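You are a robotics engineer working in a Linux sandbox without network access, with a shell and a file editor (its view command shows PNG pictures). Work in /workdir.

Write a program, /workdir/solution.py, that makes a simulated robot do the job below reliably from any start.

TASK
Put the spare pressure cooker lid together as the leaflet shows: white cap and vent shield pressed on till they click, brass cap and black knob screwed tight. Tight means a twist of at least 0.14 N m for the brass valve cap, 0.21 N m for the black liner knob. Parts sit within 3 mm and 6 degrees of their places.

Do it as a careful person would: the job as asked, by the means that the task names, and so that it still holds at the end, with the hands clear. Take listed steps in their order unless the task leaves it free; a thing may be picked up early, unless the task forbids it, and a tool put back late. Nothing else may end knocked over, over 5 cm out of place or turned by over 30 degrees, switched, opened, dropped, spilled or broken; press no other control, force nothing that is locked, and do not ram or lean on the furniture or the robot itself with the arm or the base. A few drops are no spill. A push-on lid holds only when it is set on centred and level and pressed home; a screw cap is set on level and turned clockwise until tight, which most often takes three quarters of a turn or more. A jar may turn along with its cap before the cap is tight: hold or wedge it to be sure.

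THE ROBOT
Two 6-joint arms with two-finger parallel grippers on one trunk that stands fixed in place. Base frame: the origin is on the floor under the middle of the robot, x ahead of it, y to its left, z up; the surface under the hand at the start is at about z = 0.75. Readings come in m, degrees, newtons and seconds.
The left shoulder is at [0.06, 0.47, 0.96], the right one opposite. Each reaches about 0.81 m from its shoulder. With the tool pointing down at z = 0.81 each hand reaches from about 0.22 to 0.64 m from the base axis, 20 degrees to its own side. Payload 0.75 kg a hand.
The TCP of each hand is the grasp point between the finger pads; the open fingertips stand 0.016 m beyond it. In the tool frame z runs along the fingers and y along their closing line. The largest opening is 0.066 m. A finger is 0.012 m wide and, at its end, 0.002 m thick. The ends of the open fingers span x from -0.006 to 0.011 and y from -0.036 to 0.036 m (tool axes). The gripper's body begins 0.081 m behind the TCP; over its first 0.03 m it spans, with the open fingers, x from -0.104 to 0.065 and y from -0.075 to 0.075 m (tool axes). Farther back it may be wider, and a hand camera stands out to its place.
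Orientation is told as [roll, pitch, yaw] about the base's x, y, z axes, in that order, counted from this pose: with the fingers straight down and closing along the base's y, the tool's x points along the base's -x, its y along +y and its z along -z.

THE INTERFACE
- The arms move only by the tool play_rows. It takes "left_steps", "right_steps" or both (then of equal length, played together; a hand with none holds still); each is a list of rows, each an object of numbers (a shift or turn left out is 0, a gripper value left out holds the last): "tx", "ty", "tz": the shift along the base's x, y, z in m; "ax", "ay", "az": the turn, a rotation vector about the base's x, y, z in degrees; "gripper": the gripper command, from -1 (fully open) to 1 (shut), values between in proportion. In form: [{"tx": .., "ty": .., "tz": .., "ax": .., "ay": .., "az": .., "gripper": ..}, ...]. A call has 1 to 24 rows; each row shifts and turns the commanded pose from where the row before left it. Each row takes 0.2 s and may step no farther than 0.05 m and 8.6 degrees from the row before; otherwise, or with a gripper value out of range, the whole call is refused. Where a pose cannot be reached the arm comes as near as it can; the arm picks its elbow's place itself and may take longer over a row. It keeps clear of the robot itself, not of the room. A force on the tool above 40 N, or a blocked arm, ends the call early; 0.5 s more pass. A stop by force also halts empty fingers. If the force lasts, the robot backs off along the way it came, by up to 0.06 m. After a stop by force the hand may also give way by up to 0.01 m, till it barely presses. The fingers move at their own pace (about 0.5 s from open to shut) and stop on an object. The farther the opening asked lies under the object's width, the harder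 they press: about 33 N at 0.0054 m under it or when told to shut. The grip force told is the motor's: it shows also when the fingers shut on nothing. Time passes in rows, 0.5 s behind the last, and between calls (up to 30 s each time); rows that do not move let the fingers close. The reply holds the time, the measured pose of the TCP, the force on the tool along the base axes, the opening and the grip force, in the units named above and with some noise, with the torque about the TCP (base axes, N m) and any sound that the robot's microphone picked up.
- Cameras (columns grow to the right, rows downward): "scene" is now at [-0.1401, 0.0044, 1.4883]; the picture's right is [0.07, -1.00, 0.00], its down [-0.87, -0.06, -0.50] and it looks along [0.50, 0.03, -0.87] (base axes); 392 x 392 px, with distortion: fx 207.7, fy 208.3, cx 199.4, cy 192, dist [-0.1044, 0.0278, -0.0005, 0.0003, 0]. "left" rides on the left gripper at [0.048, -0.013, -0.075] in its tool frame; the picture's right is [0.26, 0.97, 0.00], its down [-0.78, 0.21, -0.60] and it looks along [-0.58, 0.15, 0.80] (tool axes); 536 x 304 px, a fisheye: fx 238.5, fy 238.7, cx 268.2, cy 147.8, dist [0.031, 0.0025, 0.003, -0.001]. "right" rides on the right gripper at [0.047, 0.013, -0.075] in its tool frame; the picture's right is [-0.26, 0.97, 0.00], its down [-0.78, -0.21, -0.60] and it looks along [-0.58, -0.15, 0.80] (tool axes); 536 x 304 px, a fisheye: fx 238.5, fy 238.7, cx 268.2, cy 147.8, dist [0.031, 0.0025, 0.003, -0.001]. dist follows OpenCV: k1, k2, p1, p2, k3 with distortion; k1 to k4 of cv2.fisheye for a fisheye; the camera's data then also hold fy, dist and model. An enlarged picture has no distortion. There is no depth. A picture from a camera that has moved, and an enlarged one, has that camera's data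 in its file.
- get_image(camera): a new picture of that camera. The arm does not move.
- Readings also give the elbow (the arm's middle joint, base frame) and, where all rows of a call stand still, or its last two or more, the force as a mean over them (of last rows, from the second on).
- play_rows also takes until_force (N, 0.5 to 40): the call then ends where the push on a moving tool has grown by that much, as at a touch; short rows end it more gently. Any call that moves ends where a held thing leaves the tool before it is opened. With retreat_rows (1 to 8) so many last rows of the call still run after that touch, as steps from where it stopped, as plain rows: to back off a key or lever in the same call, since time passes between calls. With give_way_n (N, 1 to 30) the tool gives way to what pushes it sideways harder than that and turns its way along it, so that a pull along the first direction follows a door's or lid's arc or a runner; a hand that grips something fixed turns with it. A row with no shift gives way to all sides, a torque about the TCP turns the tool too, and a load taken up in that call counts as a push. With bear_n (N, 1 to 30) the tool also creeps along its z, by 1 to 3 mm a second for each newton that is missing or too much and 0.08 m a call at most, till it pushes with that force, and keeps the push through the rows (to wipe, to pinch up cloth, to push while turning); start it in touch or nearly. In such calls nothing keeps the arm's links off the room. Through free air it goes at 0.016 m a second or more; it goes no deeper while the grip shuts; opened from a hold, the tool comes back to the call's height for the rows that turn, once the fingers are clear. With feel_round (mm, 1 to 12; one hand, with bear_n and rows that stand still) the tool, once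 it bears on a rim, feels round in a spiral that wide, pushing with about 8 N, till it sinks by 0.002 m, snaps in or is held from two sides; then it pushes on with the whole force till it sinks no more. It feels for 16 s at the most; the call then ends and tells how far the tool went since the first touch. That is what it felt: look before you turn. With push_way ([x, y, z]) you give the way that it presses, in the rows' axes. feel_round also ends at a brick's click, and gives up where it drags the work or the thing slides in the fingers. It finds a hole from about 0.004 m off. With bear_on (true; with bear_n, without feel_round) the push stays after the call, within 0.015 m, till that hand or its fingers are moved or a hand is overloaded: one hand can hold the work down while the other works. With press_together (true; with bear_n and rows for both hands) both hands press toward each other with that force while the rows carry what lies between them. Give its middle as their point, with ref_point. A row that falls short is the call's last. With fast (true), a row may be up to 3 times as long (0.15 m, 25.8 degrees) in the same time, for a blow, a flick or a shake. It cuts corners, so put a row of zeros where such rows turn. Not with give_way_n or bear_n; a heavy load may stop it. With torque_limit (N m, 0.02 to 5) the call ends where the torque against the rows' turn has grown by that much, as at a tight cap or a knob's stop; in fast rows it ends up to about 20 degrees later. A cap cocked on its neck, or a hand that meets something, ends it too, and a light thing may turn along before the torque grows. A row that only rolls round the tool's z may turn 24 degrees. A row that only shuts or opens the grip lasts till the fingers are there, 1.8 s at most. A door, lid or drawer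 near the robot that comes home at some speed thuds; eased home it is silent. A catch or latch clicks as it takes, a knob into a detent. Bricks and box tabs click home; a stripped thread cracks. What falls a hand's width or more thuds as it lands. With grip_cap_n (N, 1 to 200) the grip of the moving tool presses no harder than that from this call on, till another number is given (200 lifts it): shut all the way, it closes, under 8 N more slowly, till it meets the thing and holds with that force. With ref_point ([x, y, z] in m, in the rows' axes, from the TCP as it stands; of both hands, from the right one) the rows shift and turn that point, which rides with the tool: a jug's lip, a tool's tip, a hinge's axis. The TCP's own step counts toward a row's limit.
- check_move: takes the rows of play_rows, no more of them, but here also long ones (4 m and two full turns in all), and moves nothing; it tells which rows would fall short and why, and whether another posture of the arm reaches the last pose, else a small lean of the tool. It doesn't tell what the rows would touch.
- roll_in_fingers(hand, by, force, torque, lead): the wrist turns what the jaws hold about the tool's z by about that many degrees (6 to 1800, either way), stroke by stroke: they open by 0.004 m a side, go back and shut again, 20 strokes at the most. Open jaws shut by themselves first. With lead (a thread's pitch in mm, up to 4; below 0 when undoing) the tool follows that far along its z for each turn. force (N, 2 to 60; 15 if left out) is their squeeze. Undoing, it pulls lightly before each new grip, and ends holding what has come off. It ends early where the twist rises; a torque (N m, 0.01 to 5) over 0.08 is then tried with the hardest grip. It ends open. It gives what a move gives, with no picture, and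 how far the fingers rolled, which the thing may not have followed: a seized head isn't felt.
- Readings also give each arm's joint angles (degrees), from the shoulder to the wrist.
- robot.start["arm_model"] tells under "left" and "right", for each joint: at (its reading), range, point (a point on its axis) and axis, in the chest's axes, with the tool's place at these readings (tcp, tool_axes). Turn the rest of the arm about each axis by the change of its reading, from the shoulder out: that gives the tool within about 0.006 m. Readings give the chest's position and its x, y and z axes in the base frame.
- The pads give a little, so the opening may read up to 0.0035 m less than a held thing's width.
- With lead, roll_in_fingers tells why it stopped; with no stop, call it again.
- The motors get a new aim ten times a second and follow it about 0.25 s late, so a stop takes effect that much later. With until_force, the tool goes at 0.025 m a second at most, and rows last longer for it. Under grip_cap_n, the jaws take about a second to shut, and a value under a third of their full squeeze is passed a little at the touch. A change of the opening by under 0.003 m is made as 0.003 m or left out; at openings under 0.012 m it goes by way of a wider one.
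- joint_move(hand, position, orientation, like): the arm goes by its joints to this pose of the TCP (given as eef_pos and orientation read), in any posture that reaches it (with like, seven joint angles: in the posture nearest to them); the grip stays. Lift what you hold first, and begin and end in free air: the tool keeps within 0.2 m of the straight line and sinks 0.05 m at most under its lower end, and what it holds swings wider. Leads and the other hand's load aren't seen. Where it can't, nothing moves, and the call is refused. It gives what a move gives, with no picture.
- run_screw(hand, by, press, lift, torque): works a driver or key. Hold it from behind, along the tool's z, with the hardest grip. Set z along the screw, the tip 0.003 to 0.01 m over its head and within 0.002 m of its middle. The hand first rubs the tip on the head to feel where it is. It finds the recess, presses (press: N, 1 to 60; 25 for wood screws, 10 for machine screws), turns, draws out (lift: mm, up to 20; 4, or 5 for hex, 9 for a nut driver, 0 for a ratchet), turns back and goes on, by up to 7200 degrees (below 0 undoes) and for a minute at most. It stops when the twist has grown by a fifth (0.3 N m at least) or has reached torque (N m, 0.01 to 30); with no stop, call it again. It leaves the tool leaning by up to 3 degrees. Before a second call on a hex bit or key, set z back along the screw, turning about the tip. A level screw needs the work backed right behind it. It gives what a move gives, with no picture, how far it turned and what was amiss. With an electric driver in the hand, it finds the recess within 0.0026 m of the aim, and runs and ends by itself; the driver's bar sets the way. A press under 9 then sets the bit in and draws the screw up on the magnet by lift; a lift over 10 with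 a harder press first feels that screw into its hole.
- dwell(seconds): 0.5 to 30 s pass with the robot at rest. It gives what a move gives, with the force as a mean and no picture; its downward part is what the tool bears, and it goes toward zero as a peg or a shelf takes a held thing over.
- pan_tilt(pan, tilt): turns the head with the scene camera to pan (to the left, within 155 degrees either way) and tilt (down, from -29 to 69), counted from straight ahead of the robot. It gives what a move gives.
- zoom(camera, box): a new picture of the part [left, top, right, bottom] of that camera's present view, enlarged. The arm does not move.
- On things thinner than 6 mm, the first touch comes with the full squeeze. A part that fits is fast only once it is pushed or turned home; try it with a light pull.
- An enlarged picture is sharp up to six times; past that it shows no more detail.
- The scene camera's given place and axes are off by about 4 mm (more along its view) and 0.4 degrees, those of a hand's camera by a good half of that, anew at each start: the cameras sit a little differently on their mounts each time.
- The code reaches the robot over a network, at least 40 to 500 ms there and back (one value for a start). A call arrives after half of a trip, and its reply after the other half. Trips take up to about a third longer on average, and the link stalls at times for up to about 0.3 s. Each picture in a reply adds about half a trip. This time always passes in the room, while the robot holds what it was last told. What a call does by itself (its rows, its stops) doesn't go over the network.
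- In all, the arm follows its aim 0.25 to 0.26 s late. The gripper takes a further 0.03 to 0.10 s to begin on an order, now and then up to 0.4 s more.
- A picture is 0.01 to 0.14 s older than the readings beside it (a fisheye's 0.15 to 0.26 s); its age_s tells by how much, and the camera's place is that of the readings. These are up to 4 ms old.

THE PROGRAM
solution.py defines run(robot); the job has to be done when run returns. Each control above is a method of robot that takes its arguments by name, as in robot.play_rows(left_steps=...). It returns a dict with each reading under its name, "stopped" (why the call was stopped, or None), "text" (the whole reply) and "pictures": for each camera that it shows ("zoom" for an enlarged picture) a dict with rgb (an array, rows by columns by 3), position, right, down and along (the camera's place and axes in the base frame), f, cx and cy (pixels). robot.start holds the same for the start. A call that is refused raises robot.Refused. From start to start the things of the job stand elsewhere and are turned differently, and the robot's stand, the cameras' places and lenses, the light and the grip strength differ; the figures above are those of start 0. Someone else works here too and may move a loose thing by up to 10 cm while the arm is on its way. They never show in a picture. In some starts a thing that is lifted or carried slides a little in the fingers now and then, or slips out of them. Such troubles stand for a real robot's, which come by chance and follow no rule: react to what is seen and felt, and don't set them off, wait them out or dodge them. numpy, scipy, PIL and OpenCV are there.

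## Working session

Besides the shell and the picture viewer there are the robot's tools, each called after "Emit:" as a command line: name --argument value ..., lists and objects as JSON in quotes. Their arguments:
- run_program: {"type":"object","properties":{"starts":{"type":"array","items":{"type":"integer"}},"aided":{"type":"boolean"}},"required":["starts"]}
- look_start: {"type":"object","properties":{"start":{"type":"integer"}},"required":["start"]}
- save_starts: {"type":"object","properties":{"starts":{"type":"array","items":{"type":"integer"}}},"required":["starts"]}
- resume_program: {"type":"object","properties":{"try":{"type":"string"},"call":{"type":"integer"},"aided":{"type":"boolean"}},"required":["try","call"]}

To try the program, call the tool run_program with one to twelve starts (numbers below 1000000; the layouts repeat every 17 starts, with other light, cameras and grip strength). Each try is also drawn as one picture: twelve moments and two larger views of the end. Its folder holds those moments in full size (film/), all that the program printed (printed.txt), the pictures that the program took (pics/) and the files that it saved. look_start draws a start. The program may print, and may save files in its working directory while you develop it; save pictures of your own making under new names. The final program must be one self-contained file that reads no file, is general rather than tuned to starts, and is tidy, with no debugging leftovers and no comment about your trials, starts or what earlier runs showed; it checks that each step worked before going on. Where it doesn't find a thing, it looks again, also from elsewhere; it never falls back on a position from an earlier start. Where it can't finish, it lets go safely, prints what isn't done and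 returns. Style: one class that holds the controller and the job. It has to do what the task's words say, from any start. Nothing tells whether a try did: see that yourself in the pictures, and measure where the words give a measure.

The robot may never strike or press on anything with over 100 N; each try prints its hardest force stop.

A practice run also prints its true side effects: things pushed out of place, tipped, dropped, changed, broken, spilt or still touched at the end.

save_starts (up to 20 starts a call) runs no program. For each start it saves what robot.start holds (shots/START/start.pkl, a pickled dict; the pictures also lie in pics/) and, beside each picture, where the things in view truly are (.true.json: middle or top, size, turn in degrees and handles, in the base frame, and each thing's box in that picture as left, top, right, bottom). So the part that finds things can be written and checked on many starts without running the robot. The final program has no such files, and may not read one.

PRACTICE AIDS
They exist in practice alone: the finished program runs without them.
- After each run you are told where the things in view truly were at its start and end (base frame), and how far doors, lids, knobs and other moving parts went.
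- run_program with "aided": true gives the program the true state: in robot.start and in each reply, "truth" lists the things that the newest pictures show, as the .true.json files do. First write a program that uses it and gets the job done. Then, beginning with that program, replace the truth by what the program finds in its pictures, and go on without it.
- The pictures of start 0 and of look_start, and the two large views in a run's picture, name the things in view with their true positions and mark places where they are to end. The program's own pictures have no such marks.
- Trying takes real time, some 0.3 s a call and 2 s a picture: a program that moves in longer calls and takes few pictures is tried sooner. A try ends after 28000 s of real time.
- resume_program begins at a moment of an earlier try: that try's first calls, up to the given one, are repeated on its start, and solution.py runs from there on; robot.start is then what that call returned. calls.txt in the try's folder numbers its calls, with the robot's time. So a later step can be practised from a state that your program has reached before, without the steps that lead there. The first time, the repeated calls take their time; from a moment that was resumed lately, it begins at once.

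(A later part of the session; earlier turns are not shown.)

View /workdir/tmp/a.png

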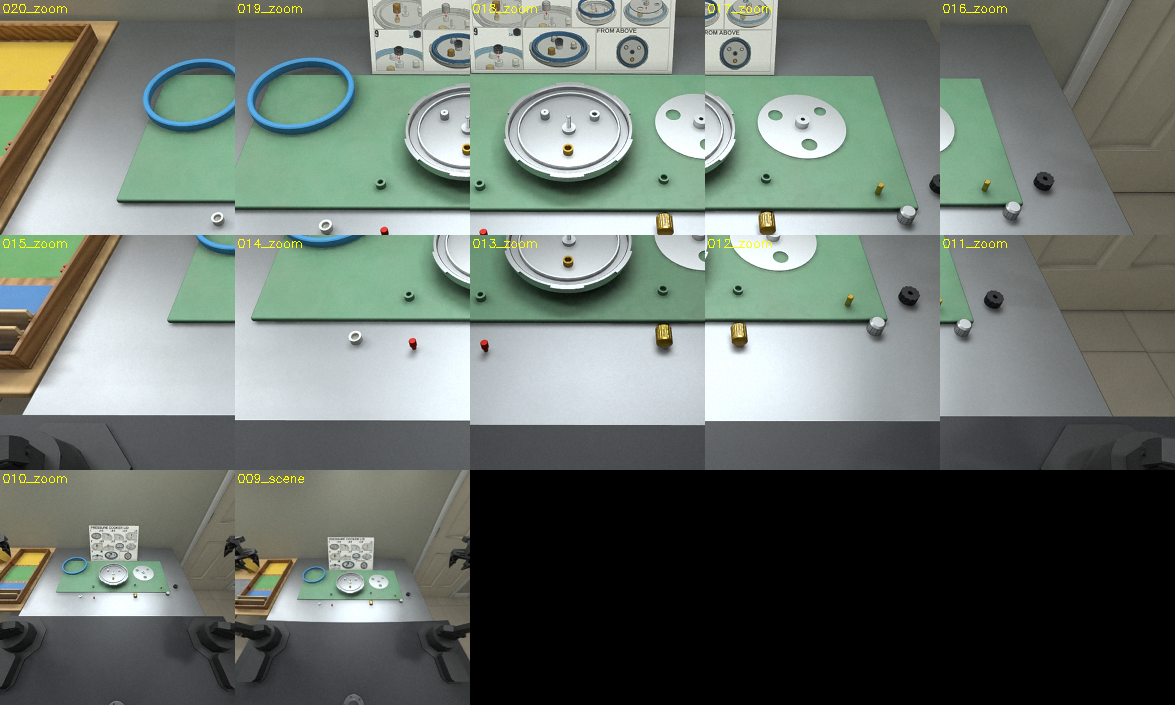

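Emit:
run_program --starts '[17,18,19,20,24,25,26,27,28,30,31,33]' --aided true

```text
start 17: the program ran to its end; ended at 243 s after 104 calls; force stops 0; side effects: none; picture: runs/014_start17/film.png
truly, at the start (base frame, m): red float middle [0.37, 0.121, 0.762], turned -53.0 degrees; safety valve plunger middle [0.347, -0.219, 0.763], turned -154.0 degrees; blue sealing ring middle [0.603, 0.408, 0.772], turned 79.0 degrees; aluminum liner plate middle [0.648, -0.308, 0.771], turned -8.0 degrees; white float cap middle [0.395, 0.038, 0.769], turned 148.0 degrees; brass valve cap middle [0.456, -0.164, 0.776], turned 66.0 degrees; vent shield middle [0.347, -0.237, 0.762], turned 35.0 degrees; black liner knob middle [0.366, -0.382, 0.76], turned -46.0 degrees; spare cooker lid middle [0.538, 0.03, 0.797], turned -90.0 degrees; green prep board middle [0.563, 0.03, 0.762], turned -90.0 degrees
truly, at the end (base frame, m): red float middle [0.356, 0.182, 0.756], turned 13.0 degrees; safety valve plunger middle [0.347, -0.219, 0.763], turned -154.0 degrees; blue sealing ring middle [0.603, 0.408, 0.772], turned 79.0 degrees; aluminum liner plate middle [0.648, -0.308, 0.771], turned -8.0 degrees; white float cap middle [0.395, 0.038, 0.769], turned 148.0 degrees; brass valve cap middle [0.456, -0.164, 0.776], turned 66.0 degrees; vent shield middle [0.347, -0.237, 0.762], turned 35.0 degrees; black liner knob middle [0.366, -0.382, 0.76], turned -46.0 degrees; tray divider middle [0.373, 0.791, 0.788], turned -90.0 degrees; tray divider middle [0.338, 0.791, 0.788], turned -90.0 degrees

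start 18: the program ran to its end; ended at 265 s after 106 calls; force stops 0; side effects: none; picture: runs/014_start18/film.png
truly, at the start (base frame, m): red float middle [0.377, -0.099, 0.762], turned 85.0 degrees; safety valve plunger middle [0.381, -0.285, 0.763], turned -165.0 degrees; blue sealing ring middle [0.544, 0.285, 0.772], turned -171.0 degrees; aluminum liner plate middle [0.607, -0.395, 0.771], turned 14.0 degrees; white float cap middle [0.351, -0.028, 0.76], turned 63.0 degrees; brass valve cap middle [0.341, 0.013, 0.764], turned 46.0 degrees; vent shield middle [0.349, -0.231, 0.762], turned 52.0 degrees; black liner knob middle [0.414, -0.365, 0.772], turned -112.0 degrees; spare cooker lid middle [0.538, -0.07, 0.797], turned -90.0 degrees; green prep board middle [0.563, -0.07, 0.762], turned -90.0 degrees
truly, at the end (base frame, m): red float middle [0.377, -0.099, 0.762], turned 85.0 degrees; safety valve plunger middle [0.381, -0.285, 0.763], turned -165.0 degrees; blue sealing ring middle [0.544, 0.285, 0.772], turned -171.0 degrees; aluminum liner plate middle [0.607, -0.395, 0.771], turned 14.0 degrees; white float cap middle [0.351, -0.028, 0.76], turned 63.0 degrees; brass valve cap middle [0.341, 0.013, 0.764], turned 46.0 degrees; vent shield middle [0.349, -0.231, 0.762], turned 52.0 degrees; black liner knob middle [0.414, -0.365, 0.772], turned -112.0 degrees; tray divider middle [0.373, 0.691, 0.788], turned -90.0 degrees; tray divider middle [0.338, 0.691, 0.788], turned -90.0 degrees; linen tray middle [0.583, 0.691, 0.775], turned -90.0 degrees

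start 19: the program ran to its end; ended at 237 s after 104 calls; force stops 0; side effects: none; picture: runs/014_start19/film.png
truly, at the start (base frame, m): red float middle [0.341, 0.161, 0.762], turned 95.0 degrees; safety valve plunger middle [0.423, -0.325, 0.775], turned 126.0 degrees; blue sealing ring middle [0.661, 0.367, 0.772], turned 90.0 degrees; aluminum liner plate middle [0.585, -0.216, 0.771], turned -82.0 degrees; white float cap middle [0.355, 0.26, 0.757], turned -56.0 degrees; brass valve cap middle [0.36, -0.128, 0.763], turned 89.0 degrees; vent shield middle [0.379, -0.364, 0.762], turned 127.0 degrees; black liner knob middle [0.444, -0.44, 0.76], turned 176.0 degrees; spare cooker lid middle [0.538, 0.03, 0.797], turned -90.0 degrees; green prep board middle [0.563, 0.03, 0.762], turned -90.0 degrees
truly, at the end (base frame, m): red float middle [0.341, 0.161, 0.762], turned 95.0 degrees; safety valve plunger middle [0.423, -0.325, 0.775], turned 126.0 degrees; blue sealing ring middle [0.661, 0.367, 0.772], turned 90.0 degrees; aluminum liner plate middle [0.585, -0.216, 0.771], turned -82.0 degrees; white float cap middle [0.355, 0.26, 0.757], turned -56.0 degrees; brass valve cap middle [0.36, -0.128, 0.763], turned 89.0 degrees; vent shield middle [0.379, -0.364, 0.762], turned 127.0 degrees; black liner knob middle [0.444, -0.44, 0.76], turned 176.0 degrees; tray divider middle [0.373, 0.791, 0.788], turned -90.0 degrees; tray divider middle [0.338, 0.791, 0.788], turned -90.0 degrees

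start 20: the program ran to its end; ended at 243 s after 102 calls; force stops 0; side effects: none; picture: runs/014_start20/film.png
truly, at the start (base frame, m): red float middle [0.385, -0.194, 0.762], turned -102.0 degrees; safety valve plunger middle [0.389, -0.453, 0.755], turned -10.0 degrees; blue sealing ring middle [0.559, 0.216, 0.772], turned -4.0 degrees; aluminum liner plate middle [0.637, -0.375, 0.771], turned 123.0 degrees; white float cap middle [0.368, -0.035, 0.757], turned 120.0 degrees; brass valve cap middle [0.338, -0.221, 0.764], turned 54.0 degrees; vent shield middle [0.482, -0.277, 0.774], turned -9.0 degrees; black liner knob middle [0.353, -0.132, 0.76], turned -109.0 degrees; spare cooker lid middle [0.538, -0.02, 0.797], turned -90.0 degrees; green prep board middle [0.563, -0.02, 0.762], turned -90.0 degrees
truly, at the end (base frame, m): red float middle [0.385, -0.194, 0.762], turned -102.0 degrees; safety valve plunger middle [0.389, -0.453, 0.755], turned -10.0 degrees; blue sealing ring middle [0.559, 0.216, 0.772], turned -4.0 degrees; aluminum liner plate middle [0.637, -0.375, 0.771], turned 123.0 degrees; white float cap middle [0.368, -0.035, 0.757], turned 120.0 degrees; brass valve cap middle [0.242, -0.195, 0.764], turned 54.0 degrees; vent shield middle [0.482, -0.277, 0.774], turned -9.0 degrees; black liner knob middle [0.353, -0.132, 0.76], turned -109.0 degrees; tray divider middle [0.373, 0.74, 0.788], turned -90.0 degrees; tray divider middle [0.338, 0.74, 0.788], turned -90.0 degrees; linen tray middle [0.583, 0.741, 0.775], turned -90.0 degrees

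start 24: the program crashed; ended at 45 s after 28 calls; force stops 0; side effects: none; picture: runs/014_start24/film.png
truly, at the start (base frame, m): red float middle [0.479, 0.032, 0.774], turned -16.0 degrees; blue sealing ring middle [0.611, 0.181, 0.772], turned 12.0 degrees; aluminum liner plate middle [0.628, -0.392, 0.771], turned -90.0 degrees; white float cap middle [0.345, -0.117, 0.76], turned -115.0 degrees; brass valve cap middle [0.4, -0.506, 0.776], turned 86.0 degrees; vent shield middle [0.353, -0.229, 0.762], turned -165.0 degrees; black liner knob middle [0.406, -0.366, 0.772], turned 168.0 degrees; spare cooker lid middle [0.538, -0.17, 0.797], turned -90.0 degrees; green prep board middle [0.563, -0.17, 0.762], turned -90.0 degrees; cooker lid leaflet middle [0.838, -0.17, 0.883], turned -90.0 degrees
truly, at the end (base frame, m): red float middle [0.479, 0.032, 0.774], turned -16.0 degrees; safety valve plunger middle [0.515, -0.011, 0.775], turned 35.0 degrees; blue sealing ring middle [0.611, 0.181, 0.772], turned 12.0 degrees; aluminum liner plate middle [0.628, -0.392, 0.771], turned -90.0 degrees; white float cap middle [0.345, -0.117, 0.76], turned -115.0 degrees; brass valve cap middle [0.4, -0.506, 0.776], turned 86.0 degrees; vent shield middle [0.353, -0.229, 0.762], turned -165.0 degrees; black liner knob middle [0.406, -0.366, 0.772], turned 168.0 degrees; tray divider middle [0.373, 0.591, 0.788], turned -90.0 degrees; tray divider middle [0.338, 0.591, 0.788], turned -90.0 degrees; linen tray middle [0.583, 0.591, 0.775], turned -90.0 degrees
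Traceback (most recent call last):
  File "solution.py", line 755, in run
    j.calibrate(); log('time',time.time()-_S.t0)
    ~~~~~~~~~~~^^
  File "solution.py", line 725, in new
    r = old(self, *a, **k)
  File "solution.py", line 682, in calibrate
    for q in self.sighting_postures(hand, 7):
             ~~~~~~~~~~~~~~~~~~~~~~^^^^^^^^^
  File "solution.py", line 629, in sighting_postures
    chosen = [min(found, key=lambda f: f[2] + 0.2 * abs(f[0][5]))]
              ~~~^^^^^^^^^^^^^^^^^^^^^^^^^^^^^^^^^^^^^^^^^^^^^^^^
ValueError: min() iterable argument is empty

start 25: the program ran to its end; ended at 274 s after 105 calls; force stops 0; side effects: none; picture: runs/014_start25/film.png
truly, at the start (base frame, m): red float middle [0.337, 0.018, 0.762], turned -12.0 degrees; safety valve plunger middle [0.359, -0.123, 0.763], turned 50.0 degrees; blue sealing ring middle [0.598, 0.185, 0.772], turned 165.0 degrees; aluminum liner plate middle [0.61, -0.441, 0.771], turned 142.0 degrees; white float cap middle [0.396, -0.119, 0.769], turned -134.0 degrees; brass valve cap middle [0.371, -0.3, 0.763], turned 86.0 degrees; vent shield middle [0.43, -0.23, 0.774], turned -128.0 degrees; black liner knob middle [0.367, -0.411, 0.76], turned 7.0 degrees; spare cooker lid middle [0.538, -0.07, 0.797], turned -90.0 degrees; green prep board middle [0.563, -0.07, 0.762], turned -90.0 degrees
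truly, at the end (base frame, m): red float middle [0.337, 0.018, 0.762], turned -12.0 degrees; safety valve plunger middle [0.359, -0.123, 0.763], turned 50.0 degrees; blue sealing ring middle [0.598, 0.185, 0.772], turned 165.0 degrees; aluminum liner plate middle [0.61, -0.441, 0.771], turned 142.0 degrees; white float cap middle [0.396, -0.119, 0.769], turned -134.0 degrees; brass valve cap middle [0.371, -0.3, 0.763], turned 86.0 degrees; vent shield middle [0.43, -0.23, 0.774], turned -128.0 degrees; black liner knob middle [0.367, -0.411, 0.76], turned 7.0 degrees; tray divider middle [0.373, 0.691, 0.788], turned -90.0 degrees; tray divider middle [0.338, 0.691, 0.788], turned -90.0 degrees; linen tray middle [0.583, 0.691, 0.775], turned -90.0 degrees

start 26: the program ran to its end; ended at 236 s after 104 calls; force stops 0; side effects: none; picture: runs/014_start26/film.png
truly, at the start (base frame, m): red float middle [0.355, 0.22, 0.762], turned -163.0 degrees; safety valve plunger middle [0.368, -0.183, 0.755], turned 87.0 degrees; blue sealing ring middle [0.558, 0.363, 0.772], turned -117.0 degrees; aluminum liner plate middle [0.608, -0.304, 0.771], turned 101.0 degrees; white float cap middle [0.401, 0.08, 0.769], turned 110.0 degrees; brass valve cap middle [0.356, 0.025, 0.764], turned 92.0 degrees; vent shield middle [0.357, -0.264, 0.762], turned -61.0 degrees; black liner knob middle [0.457, -0.167, 0.772], turned 141.0 degrees; spare cooker lid middle [0.538, 0.03, 0.797], turned -90.0 degrees; green prep board middle [0.563, 0.03, 0.762], turned -90.0 degrees
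truly, at the end (base frame, m): red float middle [0.355, 0.22, 0.762], turned -163.0 degrees; safety valve plunger middle [0.368, -0.183, 0.755], turned 87.0 degrees; blue sealing ring middle [0.558, 0.363, 0.772], turned -117.0 degrees; aluminum liner plate middle [0.608, -0.304, 0.771], turned 101.0 degrees; white float cap middle [0.401, 0.08, 0.769], turned 110.0 degrees; brass valve cap middle [0.356, 0.025, 0.764], turned 92.0 degrees; vent shield middle [0.357, -0.264, 0.762], turned -61.0 degrees; black liner knob middle [0.457, -0.167, 0.772], turned 141.0 degrees; tray divider middle [0.373, 0.791, 0.788], turned -90.0 degrees; tray divider middle [0.338, 0.791, 0.788], turned -90.0 degrees

start 27: the program ran to its end; ended at 236 s after 106 calls; force stops 0; side effects: none; picture: runs/014_start27/film.png
truly, at the start (base frame, m): red float middle [0.373, -0.02, 0.756], turned 93.0 degrees; safety valve plunger middle [0.381, 0.039, 0.763], turned 77.0 degrees; blue sealing ring middle [0.569, 0.405, 0.772], turned -81.0 degrees; aluminum liner plate middle [0.642, -0.252, 0.771], turned -1.0 degrees; white float cap middle [0.415, 0.183, 0.769], turned 122.0 degrees; brass valve cap middle [0.36, 0.096, 0.763], turned -84.0 degrees; vent shield middle [0.342, -0.106, 0.762], turned 168.0 degrees; black liner knob middle [0.349, -0.295, 0.76], turned 152.0 degrees; spare cooker lid middle [0.538, 0.03, 0.797], turned -90.0 degrees; green prep board middle [0.563, 0.03, 0.762], turned -90.0 degrees
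truly, at the end (base frame, m): red float middle [0.373, -0.02, 0.756], turned 93.0 degrees; safety valve plunger middle [0.381, 0.039, 0.763], turned 77.0 degrees; blue sealing ring middle [0.569, 0.405, 0.772], turned -81.0 degrees; aluminum liner plate middle [0.642, -0.252, 0.771], turned -1.0 degrees; white float cap middle [0.415, 0.183, 0.769], turned 122.0 degrees; brass valve cap middle [0.36, 0.096, 0.763], turned -84.0 degrees; vent shield middle [0.342, -0.106, 0.762], turned 168.0 degrees; black liner knob middle [0.349, -0.295, 0.76], turned 152.0 degrees; tray divider middle [0.373, 0.791, 0.788], turned -90.0 degrees; tray divider middle [0.338, 0.791, 0.788], turned -90.0 degrees

start 28: the program ran to its end; ended at 250 s after 99 calls; force stops 0; side effects: none; picture: runs/014_start28/film.png
truly, at the start (base frame, m): red float middle [0.435, 0.394, 0.774], turned 43.0 degrees; safety valve plunger middle [0.343, 0.138, 0.763], turned -131.0 degrees; blue sealing ring middle [0.605, 0.458, 0.772], turned -78.0 degrees; aluminum liner plate middle [0.611, -0.216, 0.771], turned -146.0 degrees; white float cap middle [0.347, 0.066, 0.757], turned 144.0 degrees; brass valve cap middle [0.429, -0.116, 0.776], turned -54.0 degrees; vent shield middle [0.334, -0.193, 0.762], turned 156.0 degrees; black liner knob middle [0.38, -0.264, 0.767], turned -163.0 degrees; spare cooker lid middle [0.538, 0.08, 0.797], turned -90.0 degrees; green prep board middle [0.563, 0.08, 0.762], turned -90.0 degrees
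truly, at the end (base frame, m): red float middle [0.435, 0.394, 0.774], turned 43.0 degrees; safety valve plunger middle [0.343, 0.138, 0.763], turned -131.0 degrees; blue sealing ring middle [0.605, 0.458, 0.772], turned -78.0 degrees; aluminum liner plate middle [0.611, -0.216, 0.771], turned -146.0 degrees; white float cap middle [0.347, 0.066, 0.757], turned 144.0 degrees; brass valve cap middle [0.429, -0.116, 0.776], turned -54.0 degrees; vent shield middle [0.334, -0.193, 0.762], turned 156.0 degrees; black liner knob middle [0.38, -0.264, 0.767], turned -163.0 degrees; tray divider middle [0.373, 0.841, 0.788], turned -90.0 degrees; tray divider middle [0.338, 0.841, 0.788], turned -90.0 degrees

start 30: the program ran to its end; ended at 241 s after 103 calls; force stops 0; side effects: none; picture: runs/014_start30/film.png
truly, at the start (base frame, m): red float middle [0.402, 0.014, 0.774], turned -37.0 degrees; safety valve plunger middle [0.355, -0.053, 0.763], turned 103.0 degrees; blue sealing ring middle [0.618, 0.403, 0.772], turned 67.0 degrees; aluminum liner plate middle [0.592, -0.196, 0.771], turned -12.0 degrees; white float cap middle [0.363, 0.289, 0.757], turned 166.0 degrees; brass valve cap middle [0.411, -0.209, 0.776], turned 144.0 degrees; vent shield middle [0.435, -0.284, 0.774], turned -22.0 degrees; black liner knob middle [0.355, -0.104, 0.76], turned 43.0 degrees; spare cooker lid middle [0.538, 0.03, 0.797], turned -90.0 degrees; green prep board middle [0.563, 0.03, 0.762], turned -90.0 degrees
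truly, at the end (base frame, m): red float middle [0.402, 0.014, 0.774], turned -37.0 degrees; safety valve plunger middle [0.355, -0.053, 0.763], turned 103.0 degrees; blue sealing ring middle [0.618, 0.403, 0.772], turned 67.0 degrees; aluminum liner plate middle [0.592, -0.196, 0.771], turned -12.0 degrees; white float cap middle [0.363, 0.289, 0.757], turned 166.0 degrees; brass valve cap middle [0.411, -0.209, 0.776], turned 144.0 degrees; vent shield middle [0.435, -0.284, 0.774], turned -22.0 degrees; black liner knob middle [0.355, -0.104, 0.76], turned 43.0 degrees; tray divider middle [0.373, 0.791, 0.788], turned -90.0 degrees; tray divider middle [0.338, 0.791, 0.788], turned -90.0 degrees

start 31: the program ran to its end; ended at 229 s after 101 calls; force stops 0; side effects: none; picture: runs/014_start31/film.png
truly, at the start (base frame, m): red float middle [0.498, 0.072, 0.774], turned -84.0 degrees; safety valve plunger middle [0.369, -0.183, 0.763], turned 125.0 degrees; blue sealing ring middle [0.542, 0.258, 0.772], turned -107.0 degrees; aluminum liner plate middle [0.538, -0.342, 0.771], turned 171.0 degrees; white float cap middle [0.359, -0.14, 0.757], turned 75.0 degrees; brass valve cap middle [0.455, -0.528, 0.763], turned 9.0 degrees; vent shield middle [0.341, -0.236, 0.762], turned 59.0 degrees; black liner knob middle [0.36, -0.401, 0.76], turned -87.0 degrees; spare cooker lid middle [0.538, -0.07, 0.797], turned -90.0 degrees; green prep board middle [0.563, -0.07, 0.762], turned -90.0 degrees
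truly, at the end (base frame, m): red float middle [0.498, 0.072, 0.774], turned -84.0 degrees; safety valve plunger middle [0.369, -0.183, 0.763], turned 125.0 degrees; blue sealing ring middle [0.542, 0.258, 0.772], turned -107.0 degrees; aluminum liner plate middle [0.538, -0.342, 0.771], turned 172.0 degrees; white float cap middle [0.359, -0.14, 0.757], turned 75.0 degrees; brass valve cap middle [0.455, -0.528, 0.763], turned 9.0 degrees; vent shield middle [0.341, -0.236, 0.762], turned 59.0 degrees; black liner knob middle [0.36, -0.401, 0.76], turned -87.0 degrees; tray divider middle [0.373, 0.691, 0.788], turned -90.0 degrees; tray divider middle [0.338, 0.691, 0.788], turned -90.0 degrees; linen tray middle [0.583, 0.691, 0.775], turned -90.0 degrees

start 33: the program ran to its end; ended at 224 s after 104 calls; force stops 0; side effects: none; picture: runs/014_start33/film.png
truly, at the start (base frame, m): red float middle [0.36, -0.053, 0.762], turned 103.0 degrees; safety valve plunger middle [0.386, -0.269, 0.763], turned 148.0 degrees; blue sealing ring middle [0.599, 0.295, 0.772], turned 93.0 degrees; aluminum liner plate middle [0.683, -0.389, 0.771], turned -173.0 degrees; white float cap middle [0.381, -0.017, 0.757], turned 171.0 degrees; brass valve cap middle [0.455, -0.372, 0.776], turned 113.0 degrees; vent shield middle [0.366, -0.317, 0.763], turned 86.0 degrees; black liner knob middle [0.435, -0.501, 0.767], turned 106.0 degrees; spare cooker lid middle [0.538, -0.07, 0.797], turned -90.0 degrees; green prep board middle [0.563, -0.07, 0.762], turned -90.0 degrees
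truly, at the end (base frame, m): red float middle [0.36, -0.053, 0.762], turned 103.0 degrees; safety valve plunger middle [0.386, -0.269, 0.763], turned 148.0 degrees; blue sealing ring middle [0.599, 0.295, 0.772], turned 93.0 degrees; aluminum liner plate middle [0.683, -0.389, 0.771], turned -173.0 degrees; white float cap middle [0.381, -0.017, 0.757], turned 171.0 degrees; brass valve cap middle [0.455, -0.372, 0.776], turned 113.0 degrees; vent shield middle [0.366, -0.317, 0.763], turned 86.0 degrees; black liner knob middle [0.435, -0.501, 0.767], turned 106.0 degrees; tray divider middle [0.373, 0.691, 0.788], turned -90.0 degrees; tray divider middle [0.338, 0.691, 0.788], turned -90.0 degrees; linen tray middle [0.583, 0.691, 0.775], turned -90.0 degrees
```

```bash
cd /workdir; for d in runs/014_*; do echo $d $(grep mount $d/log.txt | cut -d' ' -f6- | cut -c1-20) $(grep ' lid ' $d/log.txt | cut -d' ' -f4); grep -E 'calib|STOP|TEXT' $d/log.txt | cut -d' ' -f4- | sed 's/lean.*yaw//; s/  */ /g' | cut -c1-220; done
```

```text
runs/014_start17 [ 0.61 -1.88 0.91 [ 0.65 -1.27 1.39 0.6 0.61 0.64 0.61 0.63 0.62 0.64 0.69 0.7 0.69 0.66 0.65 0.68 0.67
[540.2 29.4 796. ] 0.1 [ 0.35 -0.27 -0.21 -1.25 -0.24 3.4 0.36 0.36 0.44] [ 0.09 -0.35 -0.22 -0.19 -0.51 -1.48 0.45 0.64 1.05] rms [0.68 0.48 0.26 0.48 0.44 0.29] max 2.2048802881194263
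runs/014_start18 [-1.05 -0.76 -4.48 - [ 1.5 -1.47 -1.44 0.67 0.68 0.69 0.69 0.7 0.68 0.65 0.63 0.64 0.61 0.62 0.6 0.59 0.63
[539.7 -73.7 796. ] 0.0 [-0.63 -0.42 -0.24 -0.1 -1.74 1.47 0.49 0.6 0.82] [-0.58 -0.23 -0.22 0.53 0.81 -0.83 0.28 0.58 1.35] rms [0.61 0.56 0.42 0.44 0.45 0.34] max 1.1327459013522478
runs/014_start19 [-1.08 0.16 0.51 [-1.87 0.22 -0.24 - 0.44 0.65 0.68 0.66 0.67 0.64 0.68 0.65 0.66 0.64 0.63 0.62 0.61 0.62
[543.1 30.5 796. ] 0.3 [ 0.29 -0.2 -0.03 -0.5 -1.3 -0.67 0.26 0.71 0.46] [ 0.45 -0.15 -0.2 -0.71 -1.89 -3.11 0.35 0.41 0.03] rms [0.54 0.54 2.06 2.19 0.4 1.56] max 7.735377958339228
runs/014_start20 [ 0.27 -1.65 -2.65 [-1.72 -1.26 -2.38 - 0.65 0.65 0.67 0.65 0.62 0.64 0.64 0.66 0.66 0.71 0.7 0.65 0.67 0.65
[537.3 -12. 796. ] 0.8 [ 0.02 0.26 -0.16 2.77 2.4 0.22 0.18 0.35 0.37] [ 0.38 -0.04 -0.42 1.2 -1.21 5.15 0.22 0.46 0.56] rms [0.98 0.85 0.75 0.41 0.54 0.34] max 2.0258781499036616
runs/014_start24 [-1.21 2.04 3.55 [ 0.96 -2.24 -3.09
runs/014_start25 [-1.29 2.46 -0.39 [-1.17 1.8 -1.78 - 0.64 0.65 0.67 0.64 0.67 0.64 0.63 0.63 0.65 0.64 0.62 0.62 0.61 0.62
[539.7 -72.1 796. ] 0.0 [-0.06 -0.09 -0.45 0.17 -0.22 0.58 0.5 0.58 0.62] [ 0.73 -0.14 -0.15 -2.4 -0.6 2.59 0.29 0.54 0.81] rms [0.77 0.83 0.41 0.41 0.33 0.25] max 2.2064589685805025
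runs/014_start26 [-1.5 2.9 2.48 [ 1.28 -0.64 -3.75 - 0.62 0.6 0.64 0.62 0.63 0.62 0.65 0.66 0.67 0.62 0.65 0.63 0.64 0.61
[534.1 32.7 796. ] -0.1 [ 0.09 -0.2 -0.17 0.95 2.14 3.48 0.41 0.58 1.69] [-1.08 -0.4 -0.19 3.71 1.31 0.99 0.12 0.49 -0.22] rms [0.42 0.55 0.66 0.55 0.26 0.34] max 1.439081048365125
runs/014_start27 [ 0.6 -0.01 0.33 [-0.89 -1.36 3.26 0.59 0.61 0.65 0.59 0.63 0.61 0.63 0.68 0.69 0.65 0.67 0.62 0.65 0.64
[539.7 30.3 796. ] -0.1 [ 1.53 -0.35 0.18 -3.57 0.26 -0.42 0.1 0.29 0.15] [-0.47 -0.44 -0.15 1.71 -0.04 -1.44 0.24 0.52 0.31] rms [1.4 1.21 0.85 0.58 0.37 0.33] max 3.375622310697395
runs/014_start28 [-1.65 -1.53 2.21 - [ 0.33 -1.16 -1.86 - 0.64 0.62 0.65 0.61 0.64 0.63 0.61 0.6 0.59 0.56 0.58 0.61 0.59 0.57
[540.1 74.5 796. ] -0.9 [-1.58 0.14 -0.45 2.73 -1.83 1.33 0.31 0.2 2.14] [-0.33 -0.07 -0.23 -1.21 1.28 -0.62 0.45 0.63 0.84] rms [0.67 0.61 0.68 0.63 0.29 0.31] max 1.6137938077402048
runs/014_start30 [-4.94 2.25 1.73 - [-1.87 -1.32 2.83 - 0.57 0.56 0.6 0.57 0.57 0.58 0.59 0.4 0.63 0.61 0.59 0.61 0.6 0.58
[536.7 33.8 796. ] 0.5 [ 0.09 -0.02 -0.04 1.21 1.23 0.37 0.37 0.41 0.66] [-0.38 -0.51 0. 2.02 -0.39 1.76 0.28 0.87 -0.75] rms [0.76 0.6 2.41 2.8 1.14 2.81] max 10.474914322439378
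runs/014_start31 [ 1.91 -0.02 -0.9 - [ 0.06 2.41 -1.58 0.65 0.67 0.68 0.67 0.67 0.65 0.65 0.67 0.68 0.67 0.66 0.66 0.65 0.67
[531.9 -66.4 796. ] 0.3 [-0.74 -0.26 0.05 3.08 2.32 -3.44 0.51 0.81 1.57] [ 0.19 -0.24 -0.23 0.78 0.97 2.62 0.35 0.63 1.04] rms [0.35 0.31 0.33 0.31 0.24 0.21] max 0.6639093682909447
runs/014_start33 [-2.52 1.23 1.21 [-2.64 0.36 3.34 - 0.63 0.66 0.66 0.68 0.68 0.67 0.64 0.64 0.66 0.63 0.64 0.63 0.62 0.62
[546.2 -68. 796. ] -0.2 [ 0.29 -0.21 0.05 0.35 -1.89 0.17 0.37 0.6 0.34] [-0.85 -0.44 -0.25 2.91 -2.13 2.96 0.35 0.52 1.17] rms [0.94 0.77 0.59 0.38 0.36 0.33] max 1.6190827631808702
```

```bash
cd /workdir; ls; cat build.sh; wc -l src/* dev/* exp/*; cat src/0_head.py src/a_geo.py
```

```text
__pycache__
build.sh
dev
exp
mont.py
pics
runs
shots
solution.py
src
start0
tmp
#!/bin/bash
# usage: build.sh [extra files]; no arguments gives the final program
cd /workdir; cat src/0_head.py src/[a-y]_*.py "$@" > solution.py; python3 -m py_compile solution.py
    9 src/0_head.py
  107 src/a_geo.py
  226 src/b_vis.py
   46 src/c_world.py
  306 src/d_arm.py
   47 dev/hook.py
    9 dev/plot.py
   27 exp/e1.py
   36 exp/e2.py
   24 exp/e3.py
   22 exp/e4.py
   24 exp/e5.py
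   32 exp/e6.py
   24 exp/e7.py
   25 exp/e8.py
   32 exp/e9.py
   21 exp/kin.py
   34 exp/lib0.py
  129 exp/vis0.py
 1180 total
"""Assemble the spare pressure cooker lid in the order of its leaflet."""
from types import SimpleNamespace

import cv2
import numpy as np
from numpy.linalg import inv, norm
from scipy.optimize import least_squares
from scipy.spatial.transform import Rotation

# Lengths are in millimetres and angles in radians; poses are 4 x 4 matrices in the base frame.

DEG = np.pi / 180
UP = np.array([0.0, 0.0, 1.0])
HANDS = ('left', 'right')

SHOULDER = {'left': np.array([60.0, 470.0, 960.0]), 'right': np.array([60.0, -470.0, 960.0])}
UPPER_ARM = np.array([59.55, 0.0, 300.0])
FOREARM, WRIST_TO_TCP = 300.0, 199.7
FINGERS_DOWN = np.diag([-1.0, 1.0, -1.0])


def turn(axis, angle):
    """Rotation about x, y or z (0, 1, 2); takes an array of angles too."""
    angle = np.asarray(angle, float)
    i, j = (axis + 1) % 3, (axis + 2) % 3
    R = np.zeros(angle.shape + (3, 3))
    R[..., axis, axis] = 1
    R[..., i, i] = R[..., j, j] = np.cos(angle)
    R[..., j, i], R[..., i, j] = np.sin(angle), -np.sin(angle)
    return R


def pose(R=np.eye(3), p=(0, 0, 0)):
    R, p = np.asarray(R, float), np.asarray(p, float)
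    T = np.zeros(np.broadcast_shapes(R.shape[:-2], p.shape[:-1]) + (4, 4))
    T[..., :3, :3], T[..., :3, 3], T[..., 3, 3] = R, p, 1
    return T


def shift(x=0.0, y=0.0, z=0.0):
    return pose(p=(x, y, z))


def apply(T, points):
    return np.asarray(points, float) @ np.swapaxes(T[..., :3, :3], -1, -2) + \
        (T[..., None, :3, 3] if T.ndim > 2 and np.ndim(points) > 1 else T[..., :3, 3])


def unit(v):
    return v / (norm(v, axis=-1, keepdims=True) + 1e-12)


def wrap(angle):
    return (angle + np.pi) % (2 * np.pi) - np.pi


def moved(T, step, pivot=(0, 0, 0)):
    """T shifted by step[:3] and turned by the vector step[3:] about a point given in its own frame."""
    R = Rotation.from_rotvec(step[3:]).as_matrix() @ T[:3, :3]
    return pose(R, apply(T, pivot) + step[:3] - R @ pivot)


def difference(T, T0, pivot=(0, 0, 0)):
    """The step with which moved() takes T0 to T."""
    return np.r_[apply(T, pivot) - apply(T0, pivot), Rotation.from_matrix(T[:3, :3] @ T0[:3, :3].T).as_rotvec()]


def swing(a, b):
    """The shortest rotation from direction a to direction b."""
    axis = np.cross(a, b)
    return Rotation.from_rotvec(unit(axis) * np.arctan2(norm(axis), np.dot(a, b))).as_matrix()


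def lean(T):
    """Angle between the z axis of a pose and the vertical."""
    return np.arccos(np.clip(T[..., 2, 2], -1, 1))


def tool_axes(heading, tilt):
    """Fingers pointing down and by tilt toward heading, with the camera on the low side."""
    return turn(2, heading) @ turn(1, -np.asarray(tilt)) @ FINGERS_DOWN


def forward(hand, q):
    """Tool pose for six joint angles, with the joints' axes and points on them."""
    waist = turn(2, q[0])
    upper = waist @ turn(1, q[1])
    fore = upper @ turn(1, q[2] - np.pi / 2)
    rolled = fore @ turn(0, q[3])
    bent = rolled @ turn(1, q[4])
    elbow = SHOULDER[hand] + upper @ UPPER_ARM
    wrist = elbow + fore[:, 0] * FOREARM
    T = pose(bent @ turn(0, q[5]) @ turn(1, -np.pi / 2) @ FINGERS_DOWN, wrist + bent[:, 0] * WRIST_TO_TCP)
    axes = np.array([UP, waist[:, 1], waist[:, 1], fore[:, 0], rolled[:, 1], bent[:, 0]])
    return T, axes, np.array([SHOULDER[hand], SHOULDER[hand], elbow, wrist, wrist, wrist])


def jacobian(hand, q, point=(0, 0, 0)):
    """Shift of a point of the tool, and the tool's turn, for a unit turn of each joint."""
    T, axes, origins = forward(hand, q)
    return np.c_[np.cross(axes, apply(T, point) - origins), axes].T


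def joints(hand, T):
    """Joint angles (elbow up, wrist bent down) for tool poses; a pose too far off gives a stretched arm."""
    wrist = T[..., :3, 3] - WRIST_TO_TCP * T[..., :3, 2] - SHOULDER[hand]
    upper, span = norm(UPPER_ARM), norm(wrist, axis=-1)
    rise = np.arcsin(wrist[..., 2] / span)
    at_shoulder = np.arccos(np.clip((upper ** 2 + span ** 2 - FOREARM ** 2) / (2 * upper * span), -1, 1))
    at_wrist = np.arccos(np.clip((FOREARM ** 2 + span ** 2 - upper ** 2) / (2 * FOREARM * span), -1, 1))
    waist = np.arctan2(wrist[..., 1], wrist[..., 0])
    shoulder = np.arctan2(UPPER_ARM[2], UPPER_ARM[0]) - rise - at_shoulder
    fore = turn(2, waist) @ turn(1, at_wrist - rise)
    M = np.swapaxes(fore, -1, -2) @ T[..., :3, :3] @ FINGERS_DOWN @ turn(1, np.pi / 2)
    return np.stack([waist, shoulder, np.pi / 2 - shoulder + at_wrist - rise, np.arctan2(M[..., 1, 0], -M[..., 2, 0]),
                     np.arccos(np.clip(M[..., 0, 0], -1, 1)), np.arctan2(M[..., 0, 1], M[..., 0, 2])], -1)
```

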